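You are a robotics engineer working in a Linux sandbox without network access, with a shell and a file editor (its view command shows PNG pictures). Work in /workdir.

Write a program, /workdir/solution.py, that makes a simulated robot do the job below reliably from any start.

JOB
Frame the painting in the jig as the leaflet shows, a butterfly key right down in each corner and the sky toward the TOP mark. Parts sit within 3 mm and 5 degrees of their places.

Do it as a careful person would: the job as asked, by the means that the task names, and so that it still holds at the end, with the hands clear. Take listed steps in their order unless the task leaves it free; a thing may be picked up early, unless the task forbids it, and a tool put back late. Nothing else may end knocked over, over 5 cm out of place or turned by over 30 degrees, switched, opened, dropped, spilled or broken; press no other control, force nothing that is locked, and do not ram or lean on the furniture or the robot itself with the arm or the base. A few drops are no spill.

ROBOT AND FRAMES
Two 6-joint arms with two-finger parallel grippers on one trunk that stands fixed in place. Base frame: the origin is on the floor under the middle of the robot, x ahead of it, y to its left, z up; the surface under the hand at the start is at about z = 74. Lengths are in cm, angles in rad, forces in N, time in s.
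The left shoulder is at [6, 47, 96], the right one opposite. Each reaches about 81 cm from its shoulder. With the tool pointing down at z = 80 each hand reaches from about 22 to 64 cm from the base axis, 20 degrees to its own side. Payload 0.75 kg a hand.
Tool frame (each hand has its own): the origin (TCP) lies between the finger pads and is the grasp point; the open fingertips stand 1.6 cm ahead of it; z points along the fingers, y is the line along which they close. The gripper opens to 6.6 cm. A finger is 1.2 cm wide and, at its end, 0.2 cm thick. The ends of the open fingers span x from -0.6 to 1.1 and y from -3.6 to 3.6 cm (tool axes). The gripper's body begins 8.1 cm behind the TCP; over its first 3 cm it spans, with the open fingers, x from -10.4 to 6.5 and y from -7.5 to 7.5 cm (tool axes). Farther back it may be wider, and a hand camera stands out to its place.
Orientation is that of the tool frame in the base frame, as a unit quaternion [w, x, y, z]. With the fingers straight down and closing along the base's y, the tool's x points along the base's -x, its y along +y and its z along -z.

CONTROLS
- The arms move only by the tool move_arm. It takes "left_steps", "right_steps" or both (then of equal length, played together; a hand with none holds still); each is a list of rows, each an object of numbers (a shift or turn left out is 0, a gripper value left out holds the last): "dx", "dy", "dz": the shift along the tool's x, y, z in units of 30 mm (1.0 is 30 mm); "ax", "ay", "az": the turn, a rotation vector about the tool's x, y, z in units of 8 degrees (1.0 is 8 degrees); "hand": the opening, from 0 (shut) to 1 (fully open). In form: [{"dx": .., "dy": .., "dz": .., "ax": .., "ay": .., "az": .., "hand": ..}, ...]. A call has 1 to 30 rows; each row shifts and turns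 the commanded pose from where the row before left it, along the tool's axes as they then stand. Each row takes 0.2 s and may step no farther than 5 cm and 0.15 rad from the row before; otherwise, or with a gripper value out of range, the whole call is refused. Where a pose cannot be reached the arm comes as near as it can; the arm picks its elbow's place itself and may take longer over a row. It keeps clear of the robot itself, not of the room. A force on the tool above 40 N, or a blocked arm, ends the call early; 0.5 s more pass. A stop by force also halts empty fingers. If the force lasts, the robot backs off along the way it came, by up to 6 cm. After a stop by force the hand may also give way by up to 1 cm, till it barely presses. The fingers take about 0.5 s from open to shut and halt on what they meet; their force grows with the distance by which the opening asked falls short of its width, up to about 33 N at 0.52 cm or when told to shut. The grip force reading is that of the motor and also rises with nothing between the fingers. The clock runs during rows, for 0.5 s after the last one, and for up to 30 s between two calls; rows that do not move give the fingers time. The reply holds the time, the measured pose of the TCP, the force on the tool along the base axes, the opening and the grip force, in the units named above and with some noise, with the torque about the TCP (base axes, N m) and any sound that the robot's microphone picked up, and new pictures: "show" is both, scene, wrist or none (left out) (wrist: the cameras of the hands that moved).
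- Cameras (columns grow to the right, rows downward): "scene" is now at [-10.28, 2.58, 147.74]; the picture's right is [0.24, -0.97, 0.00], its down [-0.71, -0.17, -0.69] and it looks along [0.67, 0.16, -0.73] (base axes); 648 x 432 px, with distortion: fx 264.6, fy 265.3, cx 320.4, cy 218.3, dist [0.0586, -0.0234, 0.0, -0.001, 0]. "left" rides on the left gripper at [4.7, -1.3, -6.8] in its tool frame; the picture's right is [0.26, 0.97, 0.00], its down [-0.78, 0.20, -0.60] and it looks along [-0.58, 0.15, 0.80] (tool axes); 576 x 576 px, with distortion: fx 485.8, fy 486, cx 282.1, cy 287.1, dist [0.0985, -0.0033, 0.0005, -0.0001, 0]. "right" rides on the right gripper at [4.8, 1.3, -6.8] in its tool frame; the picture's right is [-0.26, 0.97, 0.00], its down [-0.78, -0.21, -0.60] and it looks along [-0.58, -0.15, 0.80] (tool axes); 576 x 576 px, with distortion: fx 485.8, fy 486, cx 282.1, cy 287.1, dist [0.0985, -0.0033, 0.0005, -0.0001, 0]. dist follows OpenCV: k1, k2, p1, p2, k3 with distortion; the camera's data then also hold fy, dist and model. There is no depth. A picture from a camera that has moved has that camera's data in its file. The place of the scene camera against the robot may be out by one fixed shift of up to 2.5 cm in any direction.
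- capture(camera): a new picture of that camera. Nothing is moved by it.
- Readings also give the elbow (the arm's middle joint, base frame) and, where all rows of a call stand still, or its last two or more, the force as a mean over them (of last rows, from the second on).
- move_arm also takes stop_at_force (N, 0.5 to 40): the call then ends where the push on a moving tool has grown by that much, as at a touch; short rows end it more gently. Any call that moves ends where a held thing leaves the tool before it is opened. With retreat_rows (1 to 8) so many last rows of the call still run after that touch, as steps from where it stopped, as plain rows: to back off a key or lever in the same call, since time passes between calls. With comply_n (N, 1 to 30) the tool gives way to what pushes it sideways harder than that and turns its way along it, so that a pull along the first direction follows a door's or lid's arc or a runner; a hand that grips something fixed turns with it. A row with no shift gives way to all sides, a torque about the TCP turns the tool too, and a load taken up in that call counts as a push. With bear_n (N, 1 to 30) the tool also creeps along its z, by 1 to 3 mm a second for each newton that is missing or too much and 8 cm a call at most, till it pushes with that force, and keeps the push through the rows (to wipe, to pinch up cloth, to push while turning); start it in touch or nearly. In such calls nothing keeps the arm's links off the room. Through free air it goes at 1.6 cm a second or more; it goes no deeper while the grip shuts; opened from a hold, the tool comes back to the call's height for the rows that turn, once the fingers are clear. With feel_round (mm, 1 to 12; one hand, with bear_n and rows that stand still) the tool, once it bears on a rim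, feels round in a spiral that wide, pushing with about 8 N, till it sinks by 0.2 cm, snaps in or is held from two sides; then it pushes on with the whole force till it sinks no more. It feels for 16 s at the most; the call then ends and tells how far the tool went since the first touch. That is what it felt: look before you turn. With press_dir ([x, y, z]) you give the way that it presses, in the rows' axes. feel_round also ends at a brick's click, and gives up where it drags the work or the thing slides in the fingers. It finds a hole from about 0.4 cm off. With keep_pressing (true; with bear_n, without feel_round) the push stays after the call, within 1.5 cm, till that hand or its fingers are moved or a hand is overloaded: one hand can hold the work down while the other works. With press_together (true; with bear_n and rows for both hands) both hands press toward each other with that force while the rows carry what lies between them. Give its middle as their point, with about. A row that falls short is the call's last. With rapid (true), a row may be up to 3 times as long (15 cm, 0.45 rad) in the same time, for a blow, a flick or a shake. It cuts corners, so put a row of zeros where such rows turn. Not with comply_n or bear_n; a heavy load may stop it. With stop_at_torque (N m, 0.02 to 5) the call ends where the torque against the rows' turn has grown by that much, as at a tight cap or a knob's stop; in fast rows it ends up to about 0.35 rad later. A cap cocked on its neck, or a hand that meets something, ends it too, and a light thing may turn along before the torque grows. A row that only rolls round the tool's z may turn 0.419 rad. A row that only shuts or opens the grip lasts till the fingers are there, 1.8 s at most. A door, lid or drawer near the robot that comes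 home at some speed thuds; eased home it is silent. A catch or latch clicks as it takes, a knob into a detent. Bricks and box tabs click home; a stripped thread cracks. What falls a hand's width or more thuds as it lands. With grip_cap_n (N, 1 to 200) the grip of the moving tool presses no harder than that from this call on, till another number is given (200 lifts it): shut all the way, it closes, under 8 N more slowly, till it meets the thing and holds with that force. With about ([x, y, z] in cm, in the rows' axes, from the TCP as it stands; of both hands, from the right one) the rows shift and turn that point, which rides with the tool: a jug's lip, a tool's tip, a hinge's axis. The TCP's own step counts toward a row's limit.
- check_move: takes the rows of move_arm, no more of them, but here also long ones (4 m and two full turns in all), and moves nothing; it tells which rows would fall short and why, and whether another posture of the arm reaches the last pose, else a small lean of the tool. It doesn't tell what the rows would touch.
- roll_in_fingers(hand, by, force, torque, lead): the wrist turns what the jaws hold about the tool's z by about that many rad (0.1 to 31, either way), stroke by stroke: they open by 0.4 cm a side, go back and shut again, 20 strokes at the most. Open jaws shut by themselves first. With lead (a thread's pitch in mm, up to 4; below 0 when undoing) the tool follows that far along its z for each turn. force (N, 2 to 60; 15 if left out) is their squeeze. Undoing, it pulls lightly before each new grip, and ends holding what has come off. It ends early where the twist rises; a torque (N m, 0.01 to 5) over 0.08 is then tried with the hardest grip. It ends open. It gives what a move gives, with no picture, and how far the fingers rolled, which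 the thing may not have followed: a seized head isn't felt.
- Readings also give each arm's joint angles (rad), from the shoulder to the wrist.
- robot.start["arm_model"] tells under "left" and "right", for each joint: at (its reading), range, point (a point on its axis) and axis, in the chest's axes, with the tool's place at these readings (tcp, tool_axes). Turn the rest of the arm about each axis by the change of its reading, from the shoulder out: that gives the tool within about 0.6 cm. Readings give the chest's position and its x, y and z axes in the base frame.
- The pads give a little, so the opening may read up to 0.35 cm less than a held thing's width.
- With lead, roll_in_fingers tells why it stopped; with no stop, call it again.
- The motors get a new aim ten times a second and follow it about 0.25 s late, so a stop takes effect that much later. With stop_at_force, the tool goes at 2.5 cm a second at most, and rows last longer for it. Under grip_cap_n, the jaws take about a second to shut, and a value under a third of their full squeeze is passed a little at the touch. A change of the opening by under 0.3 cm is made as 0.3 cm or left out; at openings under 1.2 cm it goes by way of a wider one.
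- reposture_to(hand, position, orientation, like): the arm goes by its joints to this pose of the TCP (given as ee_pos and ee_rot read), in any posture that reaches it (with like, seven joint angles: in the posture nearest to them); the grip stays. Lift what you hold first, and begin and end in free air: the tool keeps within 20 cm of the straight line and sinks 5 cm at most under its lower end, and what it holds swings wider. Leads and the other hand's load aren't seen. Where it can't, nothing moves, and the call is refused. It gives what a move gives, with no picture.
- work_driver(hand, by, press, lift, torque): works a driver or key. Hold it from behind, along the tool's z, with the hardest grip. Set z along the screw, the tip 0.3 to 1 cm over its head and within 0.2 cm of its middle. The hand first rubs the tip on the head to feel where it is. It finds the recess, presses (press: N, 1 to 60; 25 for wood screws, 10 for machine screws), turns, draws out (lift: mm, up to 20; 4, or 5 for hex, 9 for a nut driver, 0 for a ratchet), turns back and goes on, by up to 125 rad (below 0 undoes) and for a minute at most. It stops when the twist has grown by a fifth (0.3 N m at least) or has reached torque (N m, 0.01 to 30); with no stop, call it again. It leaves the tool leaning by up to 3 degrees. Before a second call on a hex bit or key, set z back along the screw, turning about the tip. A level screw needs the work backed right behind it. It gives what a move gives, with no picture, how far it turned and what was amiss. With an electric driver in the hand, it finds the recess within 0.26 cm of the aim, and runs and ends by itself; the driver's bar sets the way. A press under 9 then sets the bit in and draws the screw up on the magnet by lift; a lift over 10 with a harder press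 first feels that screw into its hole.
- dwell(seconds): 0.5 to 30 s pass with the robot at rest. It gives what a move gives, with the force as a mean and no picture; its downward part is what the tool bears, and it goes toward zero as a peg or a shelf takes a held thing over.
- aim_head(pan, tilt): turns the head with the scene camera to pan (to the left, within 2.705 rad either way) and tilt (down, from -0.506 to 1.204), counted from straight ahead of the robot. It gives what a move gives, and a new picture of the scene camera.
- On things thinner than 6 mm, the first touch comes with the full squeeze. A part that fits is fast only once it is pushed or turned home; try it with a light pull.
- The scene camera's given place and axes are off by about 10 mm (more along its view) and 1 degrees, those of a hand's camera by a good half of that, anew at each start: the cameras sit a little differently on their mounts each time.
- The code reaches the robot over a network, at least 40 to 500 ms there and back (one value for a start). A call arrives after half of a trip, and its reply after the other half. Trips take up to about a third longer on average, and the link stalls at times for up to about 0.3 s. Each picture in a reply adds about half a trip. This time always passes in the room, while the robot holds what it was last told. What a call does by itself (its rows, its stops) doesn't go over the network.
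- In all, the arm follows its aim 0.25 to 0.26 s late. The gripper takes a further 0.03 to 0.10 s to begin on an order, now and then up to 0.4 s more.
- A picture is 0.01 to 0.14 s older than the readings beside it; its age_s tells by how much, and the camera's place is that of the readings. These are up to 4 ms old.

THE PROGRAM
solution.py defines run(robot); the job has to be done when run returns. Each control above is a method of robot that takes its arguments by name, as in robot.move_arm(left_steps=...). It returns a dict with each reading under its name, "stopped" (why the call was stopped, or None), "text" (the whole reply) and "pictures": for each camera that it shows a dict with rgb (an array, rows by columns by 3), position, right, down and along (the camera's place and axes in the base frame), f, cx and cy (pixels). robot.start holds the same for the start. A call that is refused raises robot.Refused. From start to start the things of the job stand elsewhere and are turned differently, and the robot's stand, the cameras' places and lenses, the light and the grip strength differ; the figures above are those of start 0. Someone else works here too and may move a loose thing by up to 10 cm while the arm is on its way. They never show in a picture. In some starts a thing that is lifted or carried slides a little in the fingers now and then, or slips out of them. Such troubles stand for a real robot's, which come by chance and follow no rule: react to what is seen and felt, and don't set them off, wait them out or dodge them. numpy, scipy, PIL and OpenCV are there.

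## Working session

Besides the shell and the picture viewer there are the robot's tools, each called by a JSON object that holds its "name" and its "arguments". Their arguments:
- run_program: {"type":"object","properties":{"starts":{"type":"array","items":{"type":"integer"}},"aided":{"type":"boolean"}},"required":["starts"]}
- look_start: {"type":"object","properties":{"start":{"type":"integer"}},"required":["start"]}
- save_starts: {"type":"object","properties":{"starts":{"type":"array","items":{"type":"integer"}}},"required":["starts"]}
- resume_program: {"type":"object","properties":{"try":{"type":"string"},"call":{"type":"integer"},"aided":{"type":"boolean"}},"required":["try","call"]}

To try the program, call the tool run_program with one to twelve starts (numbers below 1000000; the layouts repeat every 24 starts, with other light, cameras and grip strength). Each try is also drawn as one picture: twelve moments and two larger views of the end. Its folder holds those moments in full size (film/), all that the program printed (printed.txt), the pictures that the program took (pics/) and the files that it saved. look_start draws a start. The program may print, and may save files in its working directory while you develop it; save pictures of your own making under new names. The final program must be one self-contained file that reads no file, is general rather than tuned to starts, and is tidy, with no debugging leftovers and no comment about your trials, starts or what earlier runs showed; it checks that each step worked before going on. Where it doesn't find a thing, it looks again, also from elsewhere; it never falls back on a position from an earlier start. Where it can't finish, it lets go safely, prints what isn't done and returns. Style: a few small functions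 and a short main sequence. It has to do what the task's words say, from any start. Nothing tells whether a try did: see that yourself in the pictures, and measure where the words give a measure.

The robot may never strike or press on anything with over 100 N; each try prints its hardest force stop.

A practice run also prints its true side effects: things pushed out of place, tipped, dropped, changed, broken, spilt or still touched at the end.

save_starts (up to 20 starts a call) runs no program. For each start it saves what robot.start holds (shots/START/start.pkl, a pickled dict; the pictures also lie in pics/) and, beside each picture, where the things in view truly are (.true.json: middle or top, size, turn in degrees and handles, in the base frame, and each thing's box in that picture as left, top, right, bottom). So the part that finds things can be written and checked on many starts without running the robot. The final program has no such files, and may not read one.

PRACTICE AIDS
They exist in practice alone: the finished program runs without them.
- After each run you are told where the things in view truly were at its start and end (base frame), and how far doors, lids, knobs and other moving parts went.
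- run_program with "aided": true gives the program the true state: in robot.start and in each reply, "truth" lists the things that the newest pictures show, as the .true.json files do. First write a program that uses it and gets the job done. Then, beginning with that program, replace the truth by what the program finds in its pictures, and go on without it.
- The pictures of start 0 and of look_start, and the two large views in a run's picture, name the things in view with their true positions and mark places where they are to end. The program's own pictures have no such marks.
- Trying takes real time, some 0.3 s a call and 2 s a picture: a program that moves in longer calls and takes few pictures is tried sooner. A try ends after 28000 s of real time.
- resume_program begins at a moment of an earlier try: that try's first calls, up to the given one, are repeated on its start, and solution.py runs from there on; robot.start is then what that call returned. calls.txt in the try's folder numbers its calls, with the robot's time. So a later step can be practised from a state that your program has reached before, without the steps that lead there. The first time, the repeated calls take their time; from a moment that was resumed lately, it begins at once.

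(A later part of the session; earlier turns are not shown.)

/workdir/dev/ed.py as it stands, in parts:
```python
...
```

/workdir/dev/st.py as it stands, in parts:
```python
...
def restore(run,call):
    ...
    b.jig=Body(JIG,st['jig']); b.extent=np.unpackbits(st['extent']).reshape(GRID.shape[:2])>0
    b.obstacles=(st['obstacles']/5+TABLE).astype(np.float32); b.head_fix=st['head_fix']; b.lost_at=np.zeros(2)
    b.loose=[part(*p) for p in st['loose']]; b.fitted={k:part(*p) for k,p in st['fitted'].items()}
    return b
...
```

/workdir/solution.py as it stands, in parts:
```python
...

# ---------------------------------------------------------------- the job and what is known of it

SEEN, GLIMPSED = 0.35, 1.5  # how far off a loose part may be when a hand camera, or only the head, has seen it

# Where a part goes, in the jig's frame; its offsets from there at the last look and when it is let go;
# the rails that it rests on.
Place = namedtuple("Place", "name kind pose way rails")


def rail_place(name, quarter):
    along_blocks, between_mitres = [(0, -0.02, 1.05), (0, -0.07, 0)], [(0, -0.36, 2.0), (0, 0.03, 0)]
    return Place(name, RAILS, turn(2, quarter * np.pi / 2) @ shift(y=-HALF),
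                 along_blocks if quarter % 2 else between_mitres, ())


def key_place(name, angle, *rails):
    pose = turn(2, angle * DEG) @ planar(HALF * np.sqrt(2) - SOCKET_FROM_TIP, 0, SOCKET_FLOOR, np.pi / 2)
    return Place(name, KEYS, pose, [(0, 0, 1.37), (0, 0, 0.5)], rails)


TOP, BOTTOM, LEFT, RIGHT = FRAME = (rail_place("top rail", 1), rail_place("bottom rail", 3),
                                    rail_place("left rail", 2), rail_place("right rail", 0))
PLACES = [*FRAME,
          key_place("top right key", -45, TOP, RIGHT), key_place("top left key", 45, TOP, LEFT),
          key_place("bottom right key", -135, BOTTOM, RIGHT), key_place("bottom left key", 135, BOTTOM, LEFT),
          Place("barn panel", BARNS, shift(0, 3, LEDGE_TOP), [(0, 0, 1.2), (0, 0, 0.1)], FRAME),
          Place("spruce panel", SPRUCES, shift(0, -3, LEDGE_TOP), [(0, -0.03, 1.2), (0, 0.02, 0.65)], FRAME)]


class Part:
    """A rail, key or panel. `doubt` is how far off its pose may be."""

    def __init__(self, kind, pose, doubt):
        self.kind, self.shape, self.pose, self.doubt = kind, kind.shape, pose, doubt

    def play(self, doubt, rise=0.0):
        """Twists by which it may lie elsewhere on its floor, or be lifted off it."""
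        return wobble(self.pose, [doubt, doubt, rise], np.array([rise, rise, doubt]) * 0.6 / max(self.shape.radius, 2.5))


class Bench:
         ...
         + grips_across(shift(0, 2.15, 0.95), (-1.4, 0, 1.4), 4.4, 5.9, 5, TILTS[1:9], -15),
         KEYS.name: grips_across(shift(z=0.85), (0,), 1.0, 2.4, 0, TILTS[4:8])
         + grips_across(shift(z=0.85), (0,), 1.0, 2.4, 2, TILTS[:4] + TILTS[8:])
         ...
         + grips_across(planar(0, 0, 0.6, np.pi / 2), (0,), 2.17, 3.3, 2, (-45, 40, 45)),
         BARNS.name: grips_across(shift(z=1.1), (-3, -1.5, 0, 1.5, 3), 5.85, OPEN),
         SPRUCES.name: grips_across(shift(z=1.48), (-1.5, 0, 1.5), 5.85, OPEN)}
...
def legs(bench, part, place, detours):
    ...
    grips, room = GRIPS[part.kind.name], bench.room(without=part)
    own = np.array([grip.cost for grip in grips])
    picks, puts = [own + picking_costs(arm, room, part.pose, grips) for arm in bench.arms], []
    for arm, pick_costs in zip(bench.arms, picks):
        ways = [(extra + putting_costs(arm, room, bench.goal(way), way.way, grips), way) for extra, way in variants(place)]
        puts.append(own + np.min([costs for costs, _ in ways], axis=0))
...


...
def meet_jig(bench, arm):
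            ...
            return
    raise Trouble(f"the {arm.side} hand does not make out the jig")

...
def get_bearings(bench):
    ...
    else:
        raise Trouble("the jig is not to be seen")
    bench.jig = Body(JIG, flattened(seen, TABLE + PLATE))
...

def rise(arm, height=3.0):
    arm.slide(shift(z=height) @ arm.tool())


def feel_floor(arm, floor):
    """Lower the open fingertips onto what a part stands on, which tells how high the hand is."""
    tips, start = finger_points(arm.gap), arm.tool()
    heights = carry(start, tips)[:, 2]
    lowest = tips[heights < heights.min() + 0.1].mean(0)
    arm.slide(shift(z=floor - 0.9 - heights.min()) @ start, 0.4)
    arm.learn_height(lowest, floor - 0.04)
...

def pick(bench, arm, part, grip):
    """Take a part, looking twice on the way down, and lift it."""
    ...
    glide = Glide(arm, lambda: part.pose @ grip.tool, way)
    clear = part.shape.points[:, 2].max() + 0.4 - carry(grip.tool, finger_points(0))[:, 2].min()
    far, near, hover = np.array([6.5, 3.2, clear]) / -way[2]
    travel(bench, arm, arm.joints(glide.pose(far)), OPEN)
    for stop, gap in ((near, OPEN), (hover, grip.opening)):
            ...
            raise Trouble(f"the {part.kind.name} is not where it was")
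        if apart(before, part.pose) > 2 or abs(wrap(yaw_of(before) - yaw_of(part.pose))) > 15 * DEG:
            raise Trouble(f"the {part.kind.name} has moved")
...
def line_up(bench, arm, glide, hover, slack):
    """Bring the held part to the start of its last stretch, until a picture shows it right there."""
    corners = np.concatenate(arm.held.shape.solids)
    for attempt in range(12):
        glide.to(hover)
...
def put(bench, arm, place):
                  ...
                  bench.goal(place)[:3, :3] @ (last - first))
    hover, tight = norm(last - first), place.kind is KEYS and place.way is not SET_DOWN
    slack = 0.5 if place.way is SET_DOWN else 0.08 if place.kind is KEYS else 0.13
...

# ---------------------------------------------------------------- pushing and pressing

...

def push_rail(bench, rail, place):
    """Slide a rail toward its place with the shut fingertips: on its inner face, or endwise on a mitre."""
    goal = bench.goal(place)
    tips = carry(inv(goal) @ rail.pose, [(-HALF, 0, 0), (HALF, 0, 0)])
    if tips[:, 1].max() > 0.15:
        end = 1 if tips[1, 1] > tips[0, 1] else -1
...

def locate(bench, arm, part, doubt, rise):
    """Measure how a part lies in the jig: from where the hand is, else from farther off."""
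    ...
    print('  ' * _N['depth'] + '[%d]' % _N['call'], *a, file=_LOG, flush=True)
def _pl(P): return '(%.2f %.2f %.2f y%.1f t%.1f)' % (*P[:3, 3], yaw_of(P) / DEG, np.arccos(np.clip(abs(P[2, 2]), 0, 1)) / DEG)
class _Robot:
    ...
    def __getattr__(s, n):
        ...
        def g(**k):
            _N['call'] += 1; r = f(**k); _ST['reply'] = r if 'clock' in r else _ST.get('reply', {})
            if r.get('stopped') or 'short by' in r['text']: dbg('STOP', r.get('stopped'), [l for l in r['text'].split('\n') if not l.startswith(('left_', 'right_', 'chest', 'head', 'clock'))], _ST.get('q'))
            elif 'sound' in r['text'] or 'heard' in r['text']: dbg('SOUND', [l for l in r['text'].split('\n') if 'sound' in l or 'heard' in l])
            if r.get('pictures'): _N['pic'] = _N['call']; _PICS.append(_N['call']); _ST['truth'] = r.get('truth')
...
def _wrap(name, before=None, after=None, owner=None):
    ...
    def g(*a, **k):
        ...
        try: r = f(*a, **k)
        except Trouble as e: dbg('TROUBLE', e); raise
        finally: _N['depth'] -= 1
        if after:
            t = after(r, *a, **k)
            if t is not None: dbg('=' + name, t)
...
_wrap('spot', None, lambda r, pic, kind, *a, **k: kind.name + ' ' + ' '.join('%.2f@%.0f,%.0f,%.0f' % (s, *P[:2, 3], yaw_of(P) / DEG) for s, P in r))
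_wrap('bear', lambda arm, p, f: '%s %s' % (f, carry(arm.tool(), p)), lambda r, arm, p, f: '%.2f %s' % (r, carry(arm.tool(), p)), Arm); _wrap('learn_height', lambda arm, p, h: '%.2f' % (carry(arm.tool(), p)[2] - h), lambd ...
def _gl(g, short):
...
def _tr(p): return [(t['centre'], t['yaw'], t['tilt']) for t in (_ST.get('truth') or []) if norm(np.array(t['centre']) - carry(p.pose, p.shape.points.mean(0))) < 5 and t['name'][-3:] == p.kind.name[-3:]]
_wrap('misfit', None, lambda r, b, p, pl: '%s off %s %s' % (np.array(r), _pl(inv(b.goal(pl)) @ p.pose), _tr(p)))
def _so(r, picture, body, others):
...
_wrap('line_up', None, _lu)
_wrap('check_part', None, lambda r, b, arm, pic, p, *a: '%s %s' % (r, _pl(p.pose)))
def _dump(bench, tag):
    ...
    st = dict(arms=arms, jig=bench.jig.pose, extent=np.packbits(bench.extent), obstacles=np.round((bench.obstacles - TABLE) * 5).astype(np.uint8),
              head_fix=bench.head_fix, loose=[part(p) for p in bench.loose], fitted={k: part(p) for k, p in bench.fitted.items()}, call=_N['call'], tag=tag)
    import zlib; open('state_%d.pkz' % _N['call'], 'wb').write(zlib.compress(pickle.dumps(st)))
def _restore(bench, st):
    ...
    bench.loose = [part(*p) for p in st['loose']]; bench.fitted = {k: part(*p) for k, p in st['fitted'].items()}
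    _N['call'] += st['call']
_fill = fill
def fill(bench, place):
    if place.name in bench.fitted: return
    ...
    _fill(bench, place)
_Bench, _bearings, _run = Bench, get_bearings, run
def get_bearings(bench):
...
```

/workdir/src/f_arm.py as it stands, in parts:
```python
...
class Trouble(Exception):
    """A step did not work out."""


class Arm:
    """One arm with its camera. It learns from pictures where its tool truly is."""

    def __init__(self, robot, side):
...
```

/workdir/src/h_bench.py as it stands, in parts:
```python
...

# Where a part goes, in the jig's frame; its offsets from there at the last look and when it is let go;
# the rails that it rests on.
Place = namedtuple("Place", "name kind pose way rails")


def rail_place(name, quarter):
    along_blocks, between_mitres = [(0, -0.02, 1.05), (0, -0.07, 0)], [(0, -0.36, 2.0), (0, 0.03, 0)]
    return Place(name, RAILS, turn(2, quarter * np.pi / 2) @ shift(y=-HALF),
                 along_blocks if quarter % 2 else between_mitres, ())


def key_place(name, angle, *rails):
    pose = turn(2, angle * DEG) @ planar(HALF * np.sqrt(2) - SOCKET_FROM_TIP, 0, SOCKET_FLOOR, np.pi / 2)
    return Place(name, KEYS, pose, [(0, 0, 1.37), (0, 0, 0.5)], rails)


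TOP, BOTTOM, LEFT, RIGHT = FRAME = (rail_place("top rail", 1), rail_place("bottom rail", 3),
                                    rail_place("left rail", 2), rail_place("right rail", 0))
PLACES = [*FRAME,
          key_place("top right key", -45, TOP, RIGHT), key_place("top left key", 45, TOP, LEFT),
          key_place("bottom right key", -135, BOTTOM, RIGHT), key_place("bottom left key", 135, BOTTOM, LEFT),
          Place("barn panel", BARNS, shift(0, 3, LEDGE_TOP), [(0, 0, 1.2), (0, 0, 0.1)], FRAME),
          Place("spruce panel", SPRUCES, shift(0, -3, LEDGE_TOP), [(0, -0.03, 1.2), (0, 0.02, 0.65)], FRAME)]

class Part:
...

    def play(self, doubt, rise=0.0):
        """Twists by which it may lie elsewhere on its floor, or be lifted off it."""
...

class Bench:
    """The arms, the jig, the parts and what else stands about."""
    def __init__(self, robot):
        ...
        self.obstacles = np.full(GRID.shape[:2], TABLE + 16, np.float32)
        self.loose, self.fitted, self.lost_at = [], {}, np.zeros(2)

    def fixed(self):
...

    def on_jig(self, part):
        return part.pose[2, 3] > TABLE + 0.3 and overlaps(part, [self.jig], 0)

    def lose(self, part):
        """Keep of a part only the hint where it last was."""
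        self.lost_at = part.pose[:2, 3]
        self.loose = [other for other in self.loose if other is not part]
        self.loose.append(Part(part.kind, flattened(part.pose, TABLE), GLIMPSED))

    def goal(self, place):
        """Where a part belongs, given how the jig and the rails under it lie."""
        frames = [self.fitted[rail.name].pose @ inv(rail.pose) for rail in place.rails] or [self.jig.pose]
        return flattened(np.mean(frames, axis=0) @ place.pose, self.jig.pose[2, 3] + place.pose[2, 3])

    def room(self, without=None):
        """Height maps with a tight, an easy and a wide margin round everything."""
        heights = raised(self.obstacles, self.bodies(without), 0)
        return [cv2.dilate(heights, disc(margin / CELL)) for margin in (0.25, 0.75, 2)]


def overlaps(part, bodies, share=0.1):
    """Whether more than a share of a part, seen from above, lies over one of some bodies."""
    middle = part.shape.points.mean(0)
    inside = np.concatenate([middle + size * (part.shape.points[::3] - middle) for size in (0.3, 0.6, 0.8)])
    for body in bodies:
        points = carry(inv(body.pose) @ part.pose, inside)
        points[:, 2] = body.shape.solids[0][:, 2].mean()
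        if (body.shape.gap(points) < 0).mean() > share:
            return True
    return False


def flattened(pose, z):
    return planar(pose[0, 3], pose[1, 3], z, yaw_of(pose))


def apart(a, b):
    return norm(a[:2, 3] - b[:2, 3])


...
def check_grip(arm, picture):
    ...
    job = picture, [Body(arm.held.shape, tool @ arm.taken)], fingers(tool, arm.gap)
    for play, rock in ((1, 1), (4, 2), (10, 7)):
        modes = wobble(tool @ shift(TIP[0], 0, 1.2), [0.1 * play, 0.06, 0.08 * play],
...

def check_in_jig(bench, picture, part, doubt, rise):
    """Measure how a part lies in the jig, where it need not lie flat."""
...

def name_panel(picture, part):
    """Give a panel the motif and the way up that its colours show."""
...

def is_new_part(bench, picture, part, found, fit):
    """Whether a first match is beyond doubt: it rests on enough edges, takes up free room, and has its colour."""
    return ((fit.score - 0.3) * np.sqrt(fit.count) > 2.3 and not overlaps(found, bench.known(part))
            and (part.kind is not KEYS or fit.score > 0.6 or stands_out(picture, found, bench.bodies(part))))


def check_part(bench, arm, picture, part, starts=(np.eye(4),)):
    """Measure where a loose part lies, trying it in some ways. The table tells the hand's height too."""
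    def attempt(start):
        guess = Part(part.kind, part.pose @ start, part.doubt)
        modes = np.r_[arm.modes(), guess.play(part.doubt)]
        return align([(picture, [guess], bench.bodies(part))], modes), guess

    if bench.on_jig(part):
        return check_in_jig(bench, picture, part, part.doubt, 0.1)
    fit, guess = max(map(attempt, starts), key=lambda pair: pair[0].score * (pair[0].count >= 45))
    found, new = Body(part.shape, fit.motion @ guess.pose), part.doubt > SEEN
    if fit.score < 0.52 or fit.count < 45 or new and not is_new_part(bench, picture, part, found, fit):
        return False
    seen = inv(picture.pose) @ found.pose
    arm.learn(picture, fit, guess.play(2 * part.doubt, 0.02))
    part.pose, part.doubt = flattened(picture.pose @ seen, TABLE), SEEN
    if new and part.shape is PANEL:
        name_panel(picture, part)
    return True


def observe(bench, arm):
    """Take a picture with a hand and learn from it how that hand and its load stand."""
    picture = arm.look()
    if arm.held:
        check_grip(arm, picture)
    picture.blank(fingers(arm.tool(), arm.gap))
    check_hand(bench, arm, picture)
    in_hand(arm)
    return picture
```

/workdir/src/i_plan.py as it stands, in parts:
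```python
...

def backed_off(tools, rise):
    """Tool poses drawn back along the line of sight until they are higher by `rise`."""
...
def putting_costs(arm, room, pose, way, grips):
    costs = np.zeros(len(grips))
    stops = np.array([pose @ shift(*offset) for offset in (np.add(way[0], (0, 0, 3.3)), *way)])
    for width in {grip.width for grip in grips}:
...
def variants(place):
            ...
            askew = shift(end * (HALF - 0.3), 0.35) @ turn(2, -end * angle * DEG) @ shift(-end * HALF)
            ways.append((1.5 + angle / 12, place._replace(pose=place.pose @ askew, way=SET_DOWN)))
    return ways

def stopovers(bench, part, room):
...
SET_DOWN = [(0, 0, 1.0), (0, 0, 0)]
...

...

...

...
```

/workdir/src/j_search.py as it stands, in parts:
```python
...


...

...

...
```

```bash
cd /workdir && python3 - <<'E'
import sys; sys.path.insert(0,'dev')
from ed import *
# ---- bench
span(H,"# Where a part goes, in the jig's frame;","TOP, BOTTOM, LEFT, RIGHT = FRAME",'''# Where a part goes, in the jig's frame; its offsets from there at the last look and when it is let go;
# how far beside that way it may be; the rails that it rests on.
Place = namedtuple("Place", "name kind pose way slack rails")


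def rail_place(name, quarter):
    along_blocks, between_mitres = [(0, -0.02, 1.05), (0, -0.07, 0)], [(0, -0.36, 2.0), (0, 0.03, 0)]
    return Place(name, RAILS, turn(2, quarter * np.pi / 2) @ shift(y=-HALF),
                 along_blocks if quarter % 2 else between_mitres, 0.13, ())


def key_place(name, angle, *rails):
    pose = turn(2, angle * DEG) @ planar(HALF * np.sqrt(2) - SOCKET_FROM_TIP, 0, SOCKET_FLOOR, np.pi / 2)
    return Place(name, KEYS, pose, [(0, 0, 1.37), (0, 0, 0.5)], 0.08, rails)


def straight_down(place):
    """The same place, reached without any care for what is next to it."""
    return place._replace(way=np.outer((1, 0), place.pose[2, :3]), slack=0.5)


''')
sub(H,"(0, 0, 0.1)], FRAME)","(0, 0, 0.1)], 0.13, FRAME)"); sub(H,"(0, 0.02, 0.65)], FRAME)","(0, 0.02, 0.65)], 0.13, FRAME)")
span(H,"    def play(self, doubt, rise=0.0):","class Bench:",'''    def middle(self):
        return carry(self.pose, self.shape.middle)

    def on_table(self):
        return np.allclose(self.pose, self.shape.resting(self.pose, TABLE), atol=1e-3)

    def play(self, doubt, rise=0.0):
        """Twists by which it may lie elsewhere on its floor, or be lifted off it."""
        half = self.shape.size / 2
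        turns = 0.6 * np.array([rise, rise, doubt]) / np.maximum(half[[1, 0, 0]], (1.1, 1.1, 2.5))
        return wobble(planar(*self.middle(), yaw_of(self.pose)), [doubt, doubt, rise], turns)


''')
sub(H,'''        self.loose, self.fitted, self.lost_at = [], {}, np.zeros(2)
''','''        self.loose, self.fitted = [], {}
        self.lost_at, self.fallen, self.key_fell = np.zeros(3), None, False
''')
span(H,"    def on_jig(self, part):","    def room(self",'''    def lose(self, part):
        """Keep of a part only where it last was. If that was not on the table, it may have fallen anyhow."""
        self.lost_at = part.middle()
        self.loose = [other for other in self.loose if other is not part]
        if part.on_table():
            self.loose.append(Part(part.kind, part.pose, GLIMPSED))
        else:
            self.fallen, self.key_fell = part, self.key_fell or part.kind is KEYS

    def goal(self, place):
        """Where a part belongs, given how the jig and the rails under it lie."""
        frames = [self.fitted[rail.name].pose @ inv(rail.pose) for rail in place.rails] or [self.jig.pose]
        return flattened(np.mean(frames, axis=0), self.jig.pose[2, 3]) @ place.pose

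''')
span(H,"def overlaps(part","def flattened(",'''def overlaps(part, bodies, share=0.1):
    """Whether more than a share of a part, seen from above, lies over one of some bodies."""
    middle = part.shape.middle
    inside = np.concatenate([middle + size * (part.shape.points[::3] - middle) for size in (0.3, 0.6, 0.8)])
    inside = carry(part.pose, inside)
    for body in bodies:
        inside[:, 2] = carry(body.pose, body.shape.solids[0].mean(0))[2]
        if (body.shape.gap(carry(inv(body.pose), inside)) < 0).mean() > share:
            return True
    return False


def clearance(part, bodies):
    """How far a part is from the nearest of some bodies or the table; below zero where it reaches into one."""
    points = carry(part.pose, part.shape.points)
    return min(points[:, 2].min() - TABLE, *(b.shape.gap(carry(inv(b.pose), points)).min() for b in bodies))


''')
span(H,"def check_in_jig(","def name_panel(",'''def paler_than_rails(bench, picture, key):
    """Whether what looks like a key is not just the dark socket of its shape."""
    rails = picture.silhouette([part for part in bench.fitted.values() if part.kind is RAILS]) & picture.clear
    light = picture.smooth.mean(-1)
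    return not rails.any() or np.median(light[picture.silhouette([key]) & picture.clear]) > 1.3 * np.median(light[rails])


def check_in_jig(bench, picture, part, floor, doubt):
    """Measure how a part lies in the jig: flat on its floor, unless the picture clearly tells otherwise."""
    flat = Part(part.kind, flattened(part.pose, floor), SEEN)
    guesses = (flat, 0, 0.05), (part, 0.08 if part.kind is KEYS else 0.3, 0)
    tries = [(align([(picture, [guess], bench.bodies(part))], guess.play(doubt, rise)), guess, bonus)
             for guess, rise, bonus in guesses]
    fit, guess, _ = max(tries, key=lambda t: t[0].score + t[2])
    found = Body(part.shape, fit.motion @ guess.pose)
    if not (picture.anchored and matches(fit)):
        return False
    if part.kind is KEYS and not (fit.score > 0.5 and paler_than_rails(bench, picture, found)):
        return False
    part.pose = found.pose
    return True


''')
span(H,"def is_new_part(","def observe(",'''def is_new_part(bench, picture, part, found, fit):
    """Whether a first match is beyond doubt: it rests on enough edges, takes up free room, and has its colour."""
    if (fit.score - 0.3) * np.sqrt(fit.count) < 2.3:
        return False
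    if part.on_table():
        return (not overlaps(found, bench.known(part))
                and (part.kind is not KEYS or fit.score > 0.6 or stands_out(picture, found, bench.bodies(part))))
    return (-0.4 < clearance(found, bench.known(part)) < 0.6
            and (part.kind is not KEYS or paler_than_rails(bench, picture, found)))


OVERTURNED = shift(z=KEY_HEIGHT) @ turn(0, np.pi)


def check_part(bench, arm, picture, part, guesses=None):
    """Measure where a loose part lies, starting from some guesses. The table tells the hand's height too."""
    flat, new = part.on_table(), part.doubt > SEEN
    rise = 0 if flat else 0.25 * part.doubt * np.sqrt(part.shape.size[0])

    def attempt(pose):
        guess = Part(part.kind, pose, part.doubt)
        fit = align([(picture, [guess], bench.bodies(part))], np.r_[arm.modes(), guess.play(part.doubt, rise)])
        return fit, Part(part.kind, fit.motion @ pose, part.doubt)

    fit, found = max(map(attempt, guesses or [part.pose]), key=lambda pair: pair[0].score * (pair[0].count >= 45))
    if part.kind is KEYS and (bench.key_fell or found.pose[2, 2] < 0.9):
        other = attempt(inv(fit.motion) @ found.pose @ OVERTURNED)
        if other[0].score > fit.score + 0.02:
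            fit, found = other
    if fit.score < (0.52 if flat else 0.47) or fit.count < 45 or new and not is_new_part(bench, picture, part, found, fit):
        return False
    if flat:
        seen, guess = inv(picture.pose) @ found.pose, Part(part.kind, inv(fit.motion) @ found.pose, SEEN)
        arm.learn(picture, fit, guess.play(2 * part.doubt, 0.02))
        found.pose = part.shape.resting(picture.pose @ seen, TABLE)
    part.pose, part.doubt = found.pose, SEEN
    if new and part.shape is PANEL:
        name_panel(picture, part)
    return True


''')
sub(H,"for play, rock in ((1, 1), (4, 2), (10, 7)):","for play, rock in ((1, 2.5 if arm.held.kind is KEYS else 1), (4, 4), (10, 7)):")
# ---- plan
sub(I,'''def backed_off(tools, rise):''','''def grips_all_round(key):
    """Grips on a key in whatever posture: across its ends, its waist or its faces, from any side that is up."""
    grips = []
    for (axes, width), flip, angle, short in itertools.product(
            ((turn(2, np.pi / 2), 2.17), (np.eye(4), 1.1), (turn(0, np.pi / 2), KEY_HEIGHT)),
            (0, np.pi), np.arange(0, 360, 10) * DEG, (0, 0.35)):
        tool = shift(*KEY.middle) @ axes @ turn(2, flip) @ turn(1, angle) @ shift(*-TIP - (0, 0, short))
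        _, roll, down = key.pose[2, :3] @ tool[:3, :3]
        if down < -0.7:
            grips.append(Grip(tool, width, width + 1.2, 8 * (1 + down) + 8 * abs(roll) + 6 * short + 2 * (width < 2)))
    return grips


def backed_off(tools, rise):''')
sub(I,"stops = np.array([pose @ shift(*offset) for offset in (np.add(way[0], (0, 0, 3.3)), *way)])","stops = np.array([shift(z=3.3) @ pose @ shift(*way[0]), pose @ shift(*way[0]), pose @ shift(*way[1])])")
sub(I,"place._replace(pose=place.pose @ askew, way=SET_DOWN)","straight_down(place._replace(pose=place.pose @ askew))")
span(I,"def stopovers(","DETOUR = ",'''def stopovers(bench, part, room, posture=np.eye(4)):
    """Free spots on the table where a part can be put down and gripped anew, in random order."""
    posture = part.shape.lowered(posture, 0)
    spots = np.array([planar(x, y, TABLE, yaw * DEG) for x in np.arange(27, 66, 2.0)
                      for y in np.arange(-36, 37, 2.0) for yaw in range(0, 360, 15)])
    outline = carry(posture, np.r_[part.shape.points[::10], part.shape.corners]) * [1, 1, 0]
    off_table = cv2.dilate(np.where(bench.extent, 0, 99).astype(np.float32), disc(4 / CELL))
    free = np.maximum(cv2.dilate(room[1], disc(0.75 / CELL)), off_table)
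    spots = spots[over(free, spots, outline[::4]) > -0.1]
    spots = RANDOM.permutation(spots[over(free, spots, outline) > -0.1])[:600]
    return [straight_down(Place("table", part.kind, pose, None, 0, ())) for pose in inv(bench.jig.pose) @ spots @ posture]


def rightings(key):
    """Postures in which to put a key down, and what speaks against each. It tips back the last bit by itself."""
    up = key.pose[2, :3]
    axis, sense = (1, -np.sign(up[0])) if abs(up[0]) > abs(up[1]) + 0.3 else (0, 1 if up[1] > 0 else -1)
    return [(cost, turn(axis, sense * angle * DEG)) for cost, angle in ((0, 0), (1, 15), (20, 90), (21, 105), (40, 180))]


''')
span(I,"def plan(bench","def set_aside(",'''def righting_legs(bench, key):
    """Legs that bring a key which has fallen to a free spot on the table, and nearer to upright."""
    room, grips = bench.room(without=key), grips_all_round(key)
    for arm in bench.arms:
        picks = np.array([grip.cost for grip in grips]) + picking_costs(arm, room, key.pose, grips)
        usable, picks = list(itertools.compress(grips, np.isfinite(picks))), picks[np.isfinite(picks)]
        for extra, posture in rightings(key) if usable else ():
            for stop in stopovers(bench, key, room, posture)[:200]:
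                costs = picks + putting_costs(arm, room, bench.goal(stop), stop.way, usable)
                yield costs.min() + extra, key, arm, usable[costs.argmin()], stop


def plan(bench, parts, place):
    """The part, arm, grip and place of the best next leg, or None."""
    upright = [part for part in parts if part.pose[2, 2] > (0.93 if part.kind is KEYS else 0)]
    for options, good_enough in (((leg for part in upright for leg in legs(bench, part, place, 0)), 7),
                                 ((leg for part in upright for leg in legs(bench, part, place, 250)), np.inf),
                                 ((leg for key in parts if key.kind is KEYS for leg in righting_legs(bench, key)), np.inf)):
        cost, *leg = min(options, key=lambda leg: leg[0], default=[np.inf])
        if cost < good_enough:
            return leg
    return None


''')
span(I,"def set_aside(",None,'''def set_aside(bench, arm):
    """A free spot on the table nearby where an arm can put down what it holds."""
    part, = in_hand(arm)
    room, grip = bench.room(), Grip(inv(arm.grip), arm.gap, OPEN, 0)
    choices = [(extra + putting_costs(arm, room, bench.goal(stop), stop.way, [grip])[0]
                + 0.05 * apart(bench.goal(stop), part.pose), stop)
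               for extra, posture in (rightings(part) if part.kind is KEYS else [(0, np.eye(4))])
               for stop in stopovers(bench, part, room, posture)]
    return min(choices, key=lambda choice: choice[0])[1]


''')
# ---- search
sub(J,"TURNS = {RAILS.name: (np.eye(4), shift(y=3.8) @ turn(2, np.pi)), KEYS.name: turn(2, np.arange(6) * 30 * DEG)}\n",
'''TURNS = {RAILS.name: (np.eye(4), shift(y=3.8) @ turn(2, np.pi)), KEYS.name: turn(2, np.arange(6) * 30 * DEG)}
LYING = [turn(2, yaw * DEG) @ turn(axis, np.pi / 2) for axis in (0, 1) for yaw in range(0, 360, 15)]
ANYHOW = [*LYING, *turn(2, np.arange(12) * 15 * DEG),
          *(screw(np.r_[0, 0, 0, spin]) for spin in Rotation.random(300, random_state=1).as_rotvec())]
''')
span(J,"def inspect(",None,'''def key_guesses(picture, middle, ways, most):
    """Those of some ways for a key to lie near a point that fit a picture's edges best, each at its best spot."""
    steps, found = np.array(list(itertools.product(range(-20, 21, 2), repeat=2))), []
    for way in ways:
        pose = shift(*middle) @ way @ shift(*-KEY.middle)
        outline = Outline(picture, [Body(KEY, pose)], [], np.eye(4))
        merits = picture.edge_sum(picture.project(outline.points) + steps[:, None], outline.bins, 2)
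        there = picture.on_plane(picture.project(middle) + steps[merits.argmax()], middle[2])[0]
        found.append((merits.max() / (len(outline.points) + 10), shift(*there - middle) @ pose))
    return [pose for _, pose in sorted(found, key=lambda pair: -pair[0])[:most]]


def first_guesses(picture, part):
    """Poses on the table from which to match a part that has been spotted by its colour."""
    guesses = [part.pose @ start for start in TURNS.get(part.kind.name, [np.eye(4)])]
    if part.kind is KEYS:
        guesses += [KEY.lowered(pose, TABLE) for pose in key_guesses(picture, part.middle(), LYING, 3)]
    return guesses


def look_at(bench, point, distance, unlike=None):
    arm, q = vantage(bench, point, distance, bench.arms, unlike)
    travel(bench, arm, q, OPEN)
    return arm, observe(bench, arm)


def note_parts(bench, arm, picture, area):
    """Note afresh all parts that lie on the table in full view."""
    def in_view(part):
        return in_sight(picture, part, 12) > 0.8

    bench.loose = [part for part in bench.loose if not in_view(part)
                   or part.doubt <= SEEN and (not part.on_table() or check_part(bench, arm, picture, part))]
    for kind in KINDS:
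        known = bench.known()
        for score, pose in spot(picture, kind, area, bench.extent, known, most=4):
            part = Part(kind, pose, 1.0)
            if score > 0.8 * LIKELY[kind.name] and in_view(part) and not overlaps(part, known, 0.4):
                hints = [b for b in bench.loose if b.doubt > SEEN and (overlaps(part, [b]) or overlaps(b, [part]))]
                bench.loose = [b for b in bench.loose if b not in hints]
                found = check_part(bench, arm, picture, part, first_guesses(picture, part))
                bench.loose += [part] if found else hints
                known += [part] * found


def inspect(bench, point, distance):
    """Look for parts round a spot on the table, if a hand can."""
    try:
        arm, picture = look_at(bench, (*point[:2], TABLE), distance)
    except Trouble:
        return
    note_parts(bench, arm, picture, round_about(point, 0.7 * distance))


def odd_spots(bench, picture, floors, most=5):
    """Points just over a height map round which a picture has edges that nothing known accounts for."""
    drawn = np.zeros(picture.rgb.shape[:2], np.uint8)
    u, v = picture.project(Outline(picture, bench.known(), [], np.eye(4)).points).round().astype(int).T
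    drawn[v, u] = 1
    odd = cv2.GaussianBlur(picture.edge_map(1).max(0) ** 2 * (cv2.dilate(drawn, disc(5)) == 0), (0, 0), 14)
    points = np.dstack([GRID, floors + 0.7])[bench.extent & (bench.obstacles < TABLE + 0.5)]
    points = points[picture.shows(picture.project(points), 20)]
    u, v = picture.project(points).round().astype(int).T
    merits = odd[v, u] - 2e-4 * norm(points - bench.lost_at, axis=1)
    for _ in range(most * (len(points) > 0)):
        yield points[merits.argmax()]
        merits[norm(points - points[merits.argmax()], axis=1) < 2] = -1


def note_fallen(bench, arm, picture, kind):
    """Note a part in a picture, however it lies and whatever it lies on."""
    floors = raised(np.full_like(bench.obstacles, TABLE), bench.known(), 0)
    if kind is KEYS:
        tries = (key_guesses(picture, middle, ANYHOW, 4) for middle in odd_spots(bench, picture, floors))
    else:
        others = [body for body in bench.known() if body is not bench.jig and body.shape is kind.shape]
        hints = spot(picture, kind, round_about(bench.lost_at, 14), bench.extent, others, TABLE + PLATE, 2)
        tries = ([shift(z=rise) @ pose @ start for start in TURNS.get(kind.name, [np.eye(4)]) for rise in (0, 0.8, 1.8)]
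                 for _, pose in hints)
    for guesses in tries:
        part = Part(kind, shift(z=0.01) @ guesses[0], 1.0)
        if check_part(bench, arm, picture, part, guesses):
            bench.loose.append(part)
            return


def find_fallen(bench):
    """Look from several sides for the part that has fallen, so that it is in nobody's way unseen."""
    kind, last = bench.fallen.kind, None
    bench.loose = [part for part in bench.loose if part.doubt <= SEEN or apart(part.pose, bench.fallen.pose) > 15]
    missing = bench.missing(kind)
    for distance in (20, 26, 22, 30) if kind is KEYS else (28, 34, 28):
        arm, picture = look_at(bench, (*bench.lost_at[:2], TABLE + PLATE), distance, last)
        note_parts(bench, arm, picture, round_about(bench.lost_at, 0.7 * distance))
        if bench.missing(kind) > 0:
            note_fallen(bench, arm, picture, kind)
        if bench.missing(kind) < missing:
            break
        last = arm.q
    bench.fallen = None


def searches(bench, kind):
    """The loose parts of a kind as they turn up: by the hints at hand, by a new survey, by looking everywhere."""
    sweep = sorted(itertools.product((35, 51, 67), range(-36, 37, 18)), key=lambda p: norm(p - bench.lost_at[:2]))
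    for search in ["hints", "survey", *sweep]:
        if search == "survey":
            survey(bench, head_picture(bench))
        elif search != "hints":
            inspect(bench, search, 30)
        for hint in [part for part in bench.loose if part.kind is kind and part.doubt > SEEN]:
            if hint in bench.loose and bench.missing(kind) > 0:
                bench.loose.remove(hint)
                inspect(bench, hint.middle(), 20 if kind is KEYS else 27)
        if seen := [part for part in bench.loose if part.kind is kind and part.doubt <= SEEN]:
            yield seen


def next_leg(bench, place):
    """The next leg toward filling a place. What lies in the jig or askew goes first."""
    for parts in searches(bench, place.kind):
        if leg := plan(bench, [part for part in parts if not part.on_table()], place) or plan(bench, parts, place):
            return leg
    raise DeadEnd(f"no {place.kind.name} is to be had")


''')
sub(F,'''    """A step did not work out."""
''','''    """A step did not work out."""


class DeadEnd(Trouble):
    """Trouble that a new try is unlikely to mend."""
''')
E
```

```text
(no output)
```

```bash
cd /workdir && python3 - <<'E'
import sys; sys.path.insert(0,'dev')
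from ed import *
span(I,"         KEYS.name: grips_across(shift(z=0.85), (0,), 1.0, 2.4, 0,","         BARNS.name: grips_across",'''         KEYS.name: grips_across(shift(z=0.85), (0,), 1.0, 2.4, 0.7, TILTS[5:])
         + grips_across(shift(z=0.85), (0,), 1.0, 2.4, 4, TILTS[:5])
         + grips_across(shift(z=0.6), (0,), 1.1, 2.4, 4, (-45, 40, 45))
         + grips_across(planar(0, 0, 0.85, np.pi / 2), (0,), 2.17, 3.3, 0, TILTS[5:])
         + grips_across(planar(0, 0, 0.85, np.pi / 2), (0,), 2.17, 3.3, 2, TILTS[:5])
         + grips_across(planar(0, 0, 0.6, np.pi / 2), (0,), 2.17, 3.3, 2, (-45, 40, 45)),
''')
sub(I,'''    own = np.array([grip.cost for grip in grips])
    picks, puts''','''    own = np.array([grip.cost for grip in grips])
    if overlaps(Body(part.shape, bench.goal(place)), [b for b in bench.loose if b is not part and not b.on_table()]):
        return
    picks, puts''')
span(K,"def rise(arm","def feel_floor(",'''def rise(arm, height=3.0):
    """Lift the tool straight up, or as nearly so as the arm can."""
    try:
        stops = [arm.joints(shift(z=share * height) @ arm.tool()) for share in (0.5, 1)]
    except Trouble:
        stops = [np.clip(arm.q + height * LIFT, LOWEST + 0.03, HIGHEST - 0.03)]
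    arm.follow(stops, 1.0)


''')
span(K,"def feel_floor(","def pick(",'''def feel_table(arm):
    """Lower the open fingertips lightly onto the table, which tells how high the hand is."""
    tips, start = finger_points(arm.gap), arm.tool()
    heights = carry(start, tips)[:, 2]
    lowest = tips[heights < heights.min() + 0.1].mean(0)
    arm.slide(shift(z=TABLE - 0.9 - heights.min()) @ start, 0.4)
    arm.learn_height(lowest, TABLE - 0.04)
    arm.slide(start)


''')
sub(K,'''    clear = part.shape.points[:, 2].max() + 0.4 - carry(grip.tool, finger_points(0))[:, 2].min()
    far, near, hover = np.array([6.5, 3.2, clear]) / -way[2]
''','''    depth = carry(part.pose, part.shape.corners)[:, 2].max() - carry(glide.pose(0), finger_points(0))[:, 2].min()
    far, near, hover = np.array([6.5, 3.2, min(depth + 0.4, 2.2)]) / -way[2]
''')
sub(K,"abs(wrap(yaw_of(before) - yaw_of(part.pose))) > 15 * DEG","norm(between(before, part.pose)[3:]) > 15 * DEG")
sub(K,'''    if part.kind is KEYS:
        feel_floor(arm, part.pose[2, 3])
''','''    if part.on_table() and (part.kind is KEYS or abs(grip.tool[2, 1]) > 0.1):
        feel_table(arm)
''')
sub(K,'''    corners = np.concatenate(arm.held.shape.solids)
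    for attempt in range(12):''','''    corners = arm.held.shape.corners
    for attempt in range(12):''')
span(K,"    hover, tight = norm(last - first)","# ---------------------------------------------------------------- pushing",'''    hover, tight = norm(last - first), place.kind is KEYS and bool(place.rails)
    travel(bench, arm, arm.joints(glide.pose(hover + 3.3)))
    observe(bench, arm)
    glide.to(hover + 1.2)
    observe(bench, arm)
    for _ in range(4):
        line_up(bench, arm, glide, hover, place.slack)
        glide.on(hover, (0.1 + place.slack / 2) * (last[2] == 0), 15 * tight)
        if glide.miss(0)[1] < max(0.25, 1.5 * place.slack):
            part = let_go(bench, arm)
            if place.name == "table":
                part.pose = part.shape.resting(part.pose, TABLE)
            return
    raise Trouble(f"the {place.kind.name} does not go in")


def let_go(bench, arm):
    """Open the fingers a little and draw them up. Tells the part that they held."""
    part, = in_hand(arm)
    arm.held = None
    bench.loose.append(part)
    arm.fingers_to(min(arm.gap + 1.1, OPEN))
    rise(arm)
    return part


''')
span(K,"def locate(",None,'''def locate(bench, arm, part, place, doubt):
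    """Measure how a part lies at its place: from where the hand is, else from farther off."""
    if arm.gap < OPEN - 0.3:
        arm.fingers_to(OPEN)
    picture = observe(bench, arm)
    for distance in (16, 24, None):
        if check_in_jig(bench, picture, part, bench.goal(place)[2, 3], doubt):
            return
        if distance:
            arm, picture = look_at(bench, part.middle(), distance, arm.q)
    bench.lose(part)
    raise Trouble(f"the {part.kind.name} is not where it was put")


def misfit(bench, part, place):
    """How far a part's worst corner is beside its place, and how far above it."""
    goals = [bench.goal(place) @ turn(2, half) for half in (0, np.pi * (part.kind is KEYS))]
    offs = [carry(part.pose, part.shape.corners) - carry(goal, part.shape.corners) for goal in goals]
    return min((norm(off[:, :2], axis=1).max(), off[:, 2].max()) for off in offs)


def seat_key(bench, arm, key, place):
    """Press a key until the fingertips feel its top as low as it can be, and see that it is there."""
    for force in (18, 26, 33):
        top = carry(bench.goal(place), (0, 0, KEY_HEIGHT))
        arm, height = press(bench, key, top + (0, 0, 0.2), force)
        key.pose = shift(z=max(height - top[2], 0)) @ bench.goal(place)
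        if height - top[2] < 0.17:
            break
    locate(bench, arm, key, place, 0.08)
    return -0.35 < height - top[2] < 0.2 and misfit(bench, key, place)[0] < 0.3


def seat_flat(bench, arm, part, place):
    """Push or press a rail or a panel until it is seen to lie flat in its place."""
    pressed, doubt = 0, 0.25
    for _ in range(6):
        locate(bench, arm, part, place, doubt)
        beside, above = misfit(bench, part, place)
        if above < (0.3 if part.kind is RAILS else 0.17):
            part.pose = flattened(part.pose, bench.goal(place)[2, 3])
            if beside < 0.24 or not can_be_pushed(bench, part, place):
                return beside < 0.28
            arm, doubt = push_rail(bench, part, place), 0.5
            part.pose = bench.goal(place)
        elif beside < 0.45 and pressed < 2:
            pressed += 1
            top = np.array([0, 1.5 * (part.kind is RAILS), part.shape.size[2]])
            arm, _ = press(bench, part, carry(part.pose, top), 8 + 6 * pressed)
        else:
            break
    return False


''')
sub(K,'''def push_rail(bench, rail, place):''','''def tips_of(bench, rail, place):
    """The two tips of a rail, in the frame of its place."""
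    return carry(inv(bench.goal(place)) @ rail.pose, [(-HALF, 0, 0), (HALF, 0, 0)])


def can_be_pushed(bench, part, place):
    """Whether a part is a rail that lies too far in, or has its mitres free."""
    mitres_free = place in (TOP, BOTTOM) and not {LEFT.name, RIGHT.name} & set(bench.fitted)
    return part.kind is RAILS and (tips_of(bench, part, place)[:, 1].max() > 0.15 or mitres_free)


def push_rail(bench, rail, place):''')
sub(K,"place in (TOP, BOTTOM) and not","place.name in (TOP.name, BOTTOM.name) and not")
sub(K,'''    goal = bench.goal(place)
    tips = carry(inv(goal) @ rail.pose, [(-HALF, 0, 0), (HALF, 0, 0)])
''','''    goal, tips = bench.goal(place), tips_of(bench, rail, place)
''')
sub(H,'''        self.kind, self.shape, self.pose, self.doubt = kind, kind.shape, pose, doubt
''','''        self.kind, self.shape, self.pose, self.doubt = kind, kind.shape, pose, doubt
        self.misfits = 0  # how often it has been found not to sit right
''')
open(Z,'w').write('''# ---------------------------------------------------------------- the job

def unfilled(bench):
    return [place for place in PLACES if place.name not in bench.fitted]


def nearly_home(bench, part, place):
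    beside, above = misfit(bench, part, place)
    return part.kind is place.kind and part.doubt <= SEEN and beside < 0.45 and above < 0.75


def bring(bench, place):
    """Put a part down at its place, by way of the table if need be. Tells the arm and the part."""
    for part in bench.loose:
        if not part.on_table() and nearly_home(bench, part, place) and not (part.misfits and plan(bench, [part], place)):
            return bench.arms[0], part
    for _ in range(6):
        part, arm, grip, way = next_leg(bench, place)
        pick(bench, arm, part, grip)
        put(bench, arm, way)
        if way.name == place.name:
            return arm, part
    raise Trouble(f"the {place.kind.name} cannot be handed on")


def seat(bench, arm, part, place):
    """See to it that a part sits right at its place, and note it as fitted."""
    if not (seat_key if part.kind is KEYS else seat_flat)(bench, arm, part, place):
        part.misfits += 1
        if part.misfits < 3 or not nearly_home(bench, part, place):
            raise Trouble(f"the {place.name} does not sit right")
        print(f"The {place.name} may not sit quite right.")
    bench.loose.remove(part)
    bench.fitted[place.name] = part


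def review_rails(bench):
    """Seat anew the rails that no key holds yet, for they may have been knocked."""
    keyed = {rail.name for place in PLACES if place.name in bench.fitted for rail in place.rails}
    for place in FRAME:
        if place.name in bench.fitted and place.name not in keyed:
            bench.loose.append(bench.fitted.pop(place.name))
            seat(bench, bench.arms[0], bench.loose[-1], place)


def empty_hands(bench):
    """Leave both hands empty and clear of things. Tells whether a part had to be set aside."""
    holding = False
    for arm in bench.arms:
        if arm.held and arm.slipped:
            bench.lose(let_go(bench, arm))
        elif arm.tool()[2, 3] < TABLE + 6.3:
            rise(arm)
        if arm.held:
            put(bench, arm, set_aside(bench, arm))
            holding = True
    return holding


def fill_next(bench):
    """Clear up after any trouble, then fill the first place that is empty."""
    if empty_hands(bench):
        review_rails(bench)
    if bench.fallen:
        find_fallen(bench)
    place = unfilled(bench)[0]
    seat(bench, *bring(bench, place), place)


def withdraw(bench):
    for _ in range(3):
        try:
            empty_hands(bench)
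            for arm in bench.arms:
                route(bench, arm, park_pose(arm))
            return
        except Trouble as trouble:
            print("On withdrawing:", trouble)


def run(robot):
    bench, patience, ready = Bench(robot), 24, False
    while unfilled(bench) and patience > 0:
        try:
            if not ready:
                get_bearings(bench)
                ready = True
            fill_next(bench)
        except (Trouble, ValueError) as trouble:
            print(f"At the {unfilled(bench)[0].name}: {trouble}")
            patience -= 9 if isinstance(trouble, DeadEnd) else 1
    withdraw(bench)
    if unfilled(bench):
        print("Not done:", ", ".join(place.name for place in unfilled(bench)))
''')
sub(J,'raise Trouble(f"the {arm.side} hand does not make out the jig")','raise DeadEnd(f"the {arm.side} hand does not make out the jig")')
sub(J,'raise Trouble("the jig is not to be seen")','raise DeadEnd("the jig is not to be seen")')
# ---- debug hooks
sub(X,"; _wrap('feel_down', lambda arm: '', None, Arm)","")
sub(X,"def _pl(P): return '(%.2f %.2f %.2f y%.1f t%.1f)' % (*P[:3, 3], yaw_of(P) / DEG, np.arccos(np.clip(abs(P[2, 2]), 0, 1)) / DEG)","def _pl(P): return '(%.2f %.2f %.2f y%.1f t%.1f)' % (*P[:3, 3], yaw_of(P) / DEG, np.arccos(np.clip(P[2, 2], -1, 1)) / DEG)")
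sub(X,"        except Trouble as e: dbg('TROUBLE', e); raise\n","        except Trouble as e:\n            if e is not _ST.get('e'): _ST['e'] = e; dbg('TROUBLE', e)\n            raise\n")
sub(X,"dbg('STOP', r.get('stopped'), [l for l in r['text'].split('\\n') if not l.startswith(('left_', 'right_', 'chest', 'head', 'clock'))], _ST.get('q'))","dbg('STOP', r.get('stopped'), [l for l in r['text'].split('\\n') if 'stops so' in l or 'short by' in l or 'sound' in l], r.get('left_finger_gap'), r.get('right_finger_gap'))")
sub(X,"_wrap('misfit', None, lambda r, b, p, pl: '%s off %s %s' % (np.array(r), _pl(inv(b.goal(pl)) @ p.pose), _tr(p)))","_wrap('misfit', None, lambda r, b, p, pl: '%s off %s %s' % (np.array(r), _pl(inv(b.goal(pl)) @ p.pose), _tr(p)) if r[0] < 6 else None)")
sub(X,"_wrap('check_part', None, lambda r, b, arm, pic, p, *a: '%s %s' % (r, _pl(p.pose)))","""_wrap('check_part', None, lambda r, b, arm, pic, p, *a: '%s %s%s' % (r, _pl(p.pose), ' mid %s %s' % (p.middle(), _tr(p)) if not p.on_table() or p.pose[2, 2] < .9 else ''))
_wrap('is_new_part', None, lambda r, b, pic, p, found, fit: '%s s%.2f n%d clear %.2f' % (r, fit.score, fit.count, clearance(found, b.known(p))))
def _ff(r, b): return '%s | truth %s' % (['%s mid %s' % (_pl(p.pose), p.middle()) for p in b.loose if p.doubt <= SEEN and norm(p.middle() - b.lost_at) < 14 and p.kind is _ST['fk']], [(t['centre'], t['yaw'], t['tilt']) for t in (_ST.get('truth') or []) if norm(np.array(t['centre']) - b.lost_at) < 14 and t['name'][-3:] == _ST['fk'].name[-3:]])
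_wrap('find_fallen', lambda b: (_ST.__setitem__('fk', b.fallen.kind), _dump(b, 'fallen'), '%s %s' % (b.fallen.kind.name, b.lost_at))[2], _ff)
_wrap('review_rails', lambda b: '')""")
sub(X,"fitted={k: part(p) for k, p in bench.fitted.items()}, call=_N['call'], tag=tag)","fitted={k: part(p) for k, p in bench.fitted.items()}, call=_N['call'], tag=tag,\n              more=(bench.lost_at, bench.fallen and part(bench.fallen), bench.key_fell))")
sub(X,"    _N['call'] += st['call']\n","    _N['call'] += st['call']\n    if 'more' in st: bench.lost_at, f, bench.key_fell = st['more']; bench.fallen = f and part(*f)\n")
span(X,"_fill = fill\n","_Bench, _bearings",'''_fill = fill_next
def fill_next(bench):
    name = unfilled(bench)[0].name
    if STOP_BEFORE and name.startswith(STOP_BEFORE): _dump(bench, name); dbg('#### STOP before', name); raise SystemError('debug stop')
    if not any(a.held for a in bench.arms): _dump(bench, name)
    dbg('#### fill', name, 't=%.0f real=%.0f' % (_ST.get('reply', {}).get('clock', 0), time.time() - _ST['t0']))
    if time.time() - _ST['t0'] > 4000: raise SystemError('debug time-out')
    try: _fill(bench)
    except ValueError: traceback.print_exc(file=_LOG); raise
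''')
sub('dev/st.py',"b.lost_at=np.zeros(2)\n","b.lost_at,f,b.key_fell=st.get('more',(np.zeros(3),None,False)); b.fallen=f and part(*f)\n")
open('dev/x_drop.py','w').write('''# ---- practice only: let parts go on purpose, to try out the recovery
_DROP = dict(at=None, n=0, rng=None)
_put0, _send0 = put, Arm.send
def put(bench, arm, place):
    if _DROP['rng'] is None: _DROP['rng'] = np.random.default_rng(int(abs(sum(bench.robot.start['left_ee_pos']) + sum(bench.robot.start['right_ee_pos'])) * 100))
    rng = _DROP['rng']
    if place.name != 'table' and _DROP.get(place.name, 0) < 1 and rng.random() < (0.7 if place.kind is KEYS else 0.4):
        _DROP['at'] = int(rng.choice([1, 1, 1, 2, 2, 3])); _DROP[place.name] = 1
    try: _put0(bench, arm, place)
    finally: _DROP['at'] = None
def _send(arm, aims, gap=None):
    if arm.held and _DROP['at'] is not None:
        _DROP['at'] -= 1
        if _DROP['at'] == 0:
            _DROP['at'] = None; k = max(1, int(len(aims) * _DROP['rng'].random() ** 0.5) - 2); held, arm.held = arm.held, None
            _send0(arm, aims[:k]); _send0(arm, (aims[k:k + 2] or aims[-1:]), min(arm.gap + 0.9, OPEN)); arm.held = held; arm.slipped = True
            dbg('INJECT', _pl(in_hand(arm)[0].pose)); raise Trouble('the %s was let slip' % held.kind.name)
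    _send0(arm, aims, gap)
Arm.send = _send
''')
E
python3 dev/build.py dev/x_drop.py && python3 -m pyflakes solution.py 2>/dev/null | head; cat > dev/t_tmp.py <<'E'
from st import *
from show import load, picture
b=restore('028_start47',[int(f.split('_')[-1][:-4]) for f in sorted(glob.glob('/workdir/runs/028_start47/state_*.pkz'),key=lambda f:int(f.split('_')[-1][:-4]))][4])
F,files=load('028_start47')
for c in (223,240):
    pic=picture(files[c]); f=[f for f in F if f[0]==c][0]; pic.pose=f[1]; pic.clear=np.unpackbits(f[7]).reshape(576,576)>0
    arm=b.arms[1]; arm.q=inverse(-1,picture(files[c]).pose@inv(arm.given_mount)); pic.pose=arm.camera(); pic.blank(fingers(arm.tool(),OPEN)); b.loose=[]
    t=time.time(); note_parts(b,arm,pic,round_about(pic.on_plane(pic.middle,TABLE)[0],14)); print(c,time.time()-t)
    for p in b.loose: print(p.kind.name,p.middle(),p.pose[2,:3])
key=[p for p in b.loose if p.pose[2,2]<.5][0]
t=time.time(); leg=plan(b,[key],PLACES[4]); print(time.time()-t,leg[1].side,leg[2].width,leg[2].cost,(key.pose@leg[2].tool)[2,:3],b.goal(leg[3]),(b.goal(leg[3])@leg[2].tool)[2,:3])
E
cd dev && python3 t_tmp.py
```

```text
223 2.552440881729126
key [ 55.43 -29.55  74.65] [-0.  1. -0.]
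240 8.111336469650269
key [ 55.49 -29.47  74.65] [-0.  1.  0.]
key [ 62.8  -32.47  74.8 ] [0. 0. 1.]
key [ 64.9  -17.64  74.8 ] [-0.  0.  1.]
4.415182828903198 right 2.17 8.550271559776341e-16 [-0.  0. -1.] [[  0.71   0.    -0.71  43.  ]
 [ -0.71   0.    -0.71 -20.  ]
 [  0.     1.     0.    74.65]
 [  0.     0.     0.     1.  ]] [-0.  0. -1.]
```

```bash
cd /workdir/dev && cat >> t_tmp.py <<'E'
room,grips=b.room(without=key),grips_all_round(key); print(len(grips), key.pose.round(2))
for arm in b.arms:
    pk=picking_costs(arm,room,key.pose,grips)
    print(arm.side,[(int(round(np.degrees(np.arcsin(-(key.pose@g.tool)[2,0])))),round(g.tool[2,2],1),round(c+g.cost,1)) for g,c in zip(grips,pk) if np.isfinite(c) and g.width>2 and abs((key.pose@g.tool)[2,0])>.4])
for e,p in rightings(key): print(e,p[2,:3])
E
python3 t_tmp.py | tail -13
```

```text
 [  0.     1.     0.    74.65]
 [  0.     0.     0.     1.  ]] [-0.  0. -1.]
72 [[ -0.03   0.    -1.    56.29]
 [ -1.    -0.     0.03 -29.5 ]
 [ -0.     1.     0.    74.65]
 [  0.     0.     0.     1.  ]]
left []
right []
0 [0. 0. 1.]
1 [0.   0.26 0.97]
20 [0. 1. 0.]
21 [ 0.    0.97 -0.26]
40 [ 0.  0. -1.]
```

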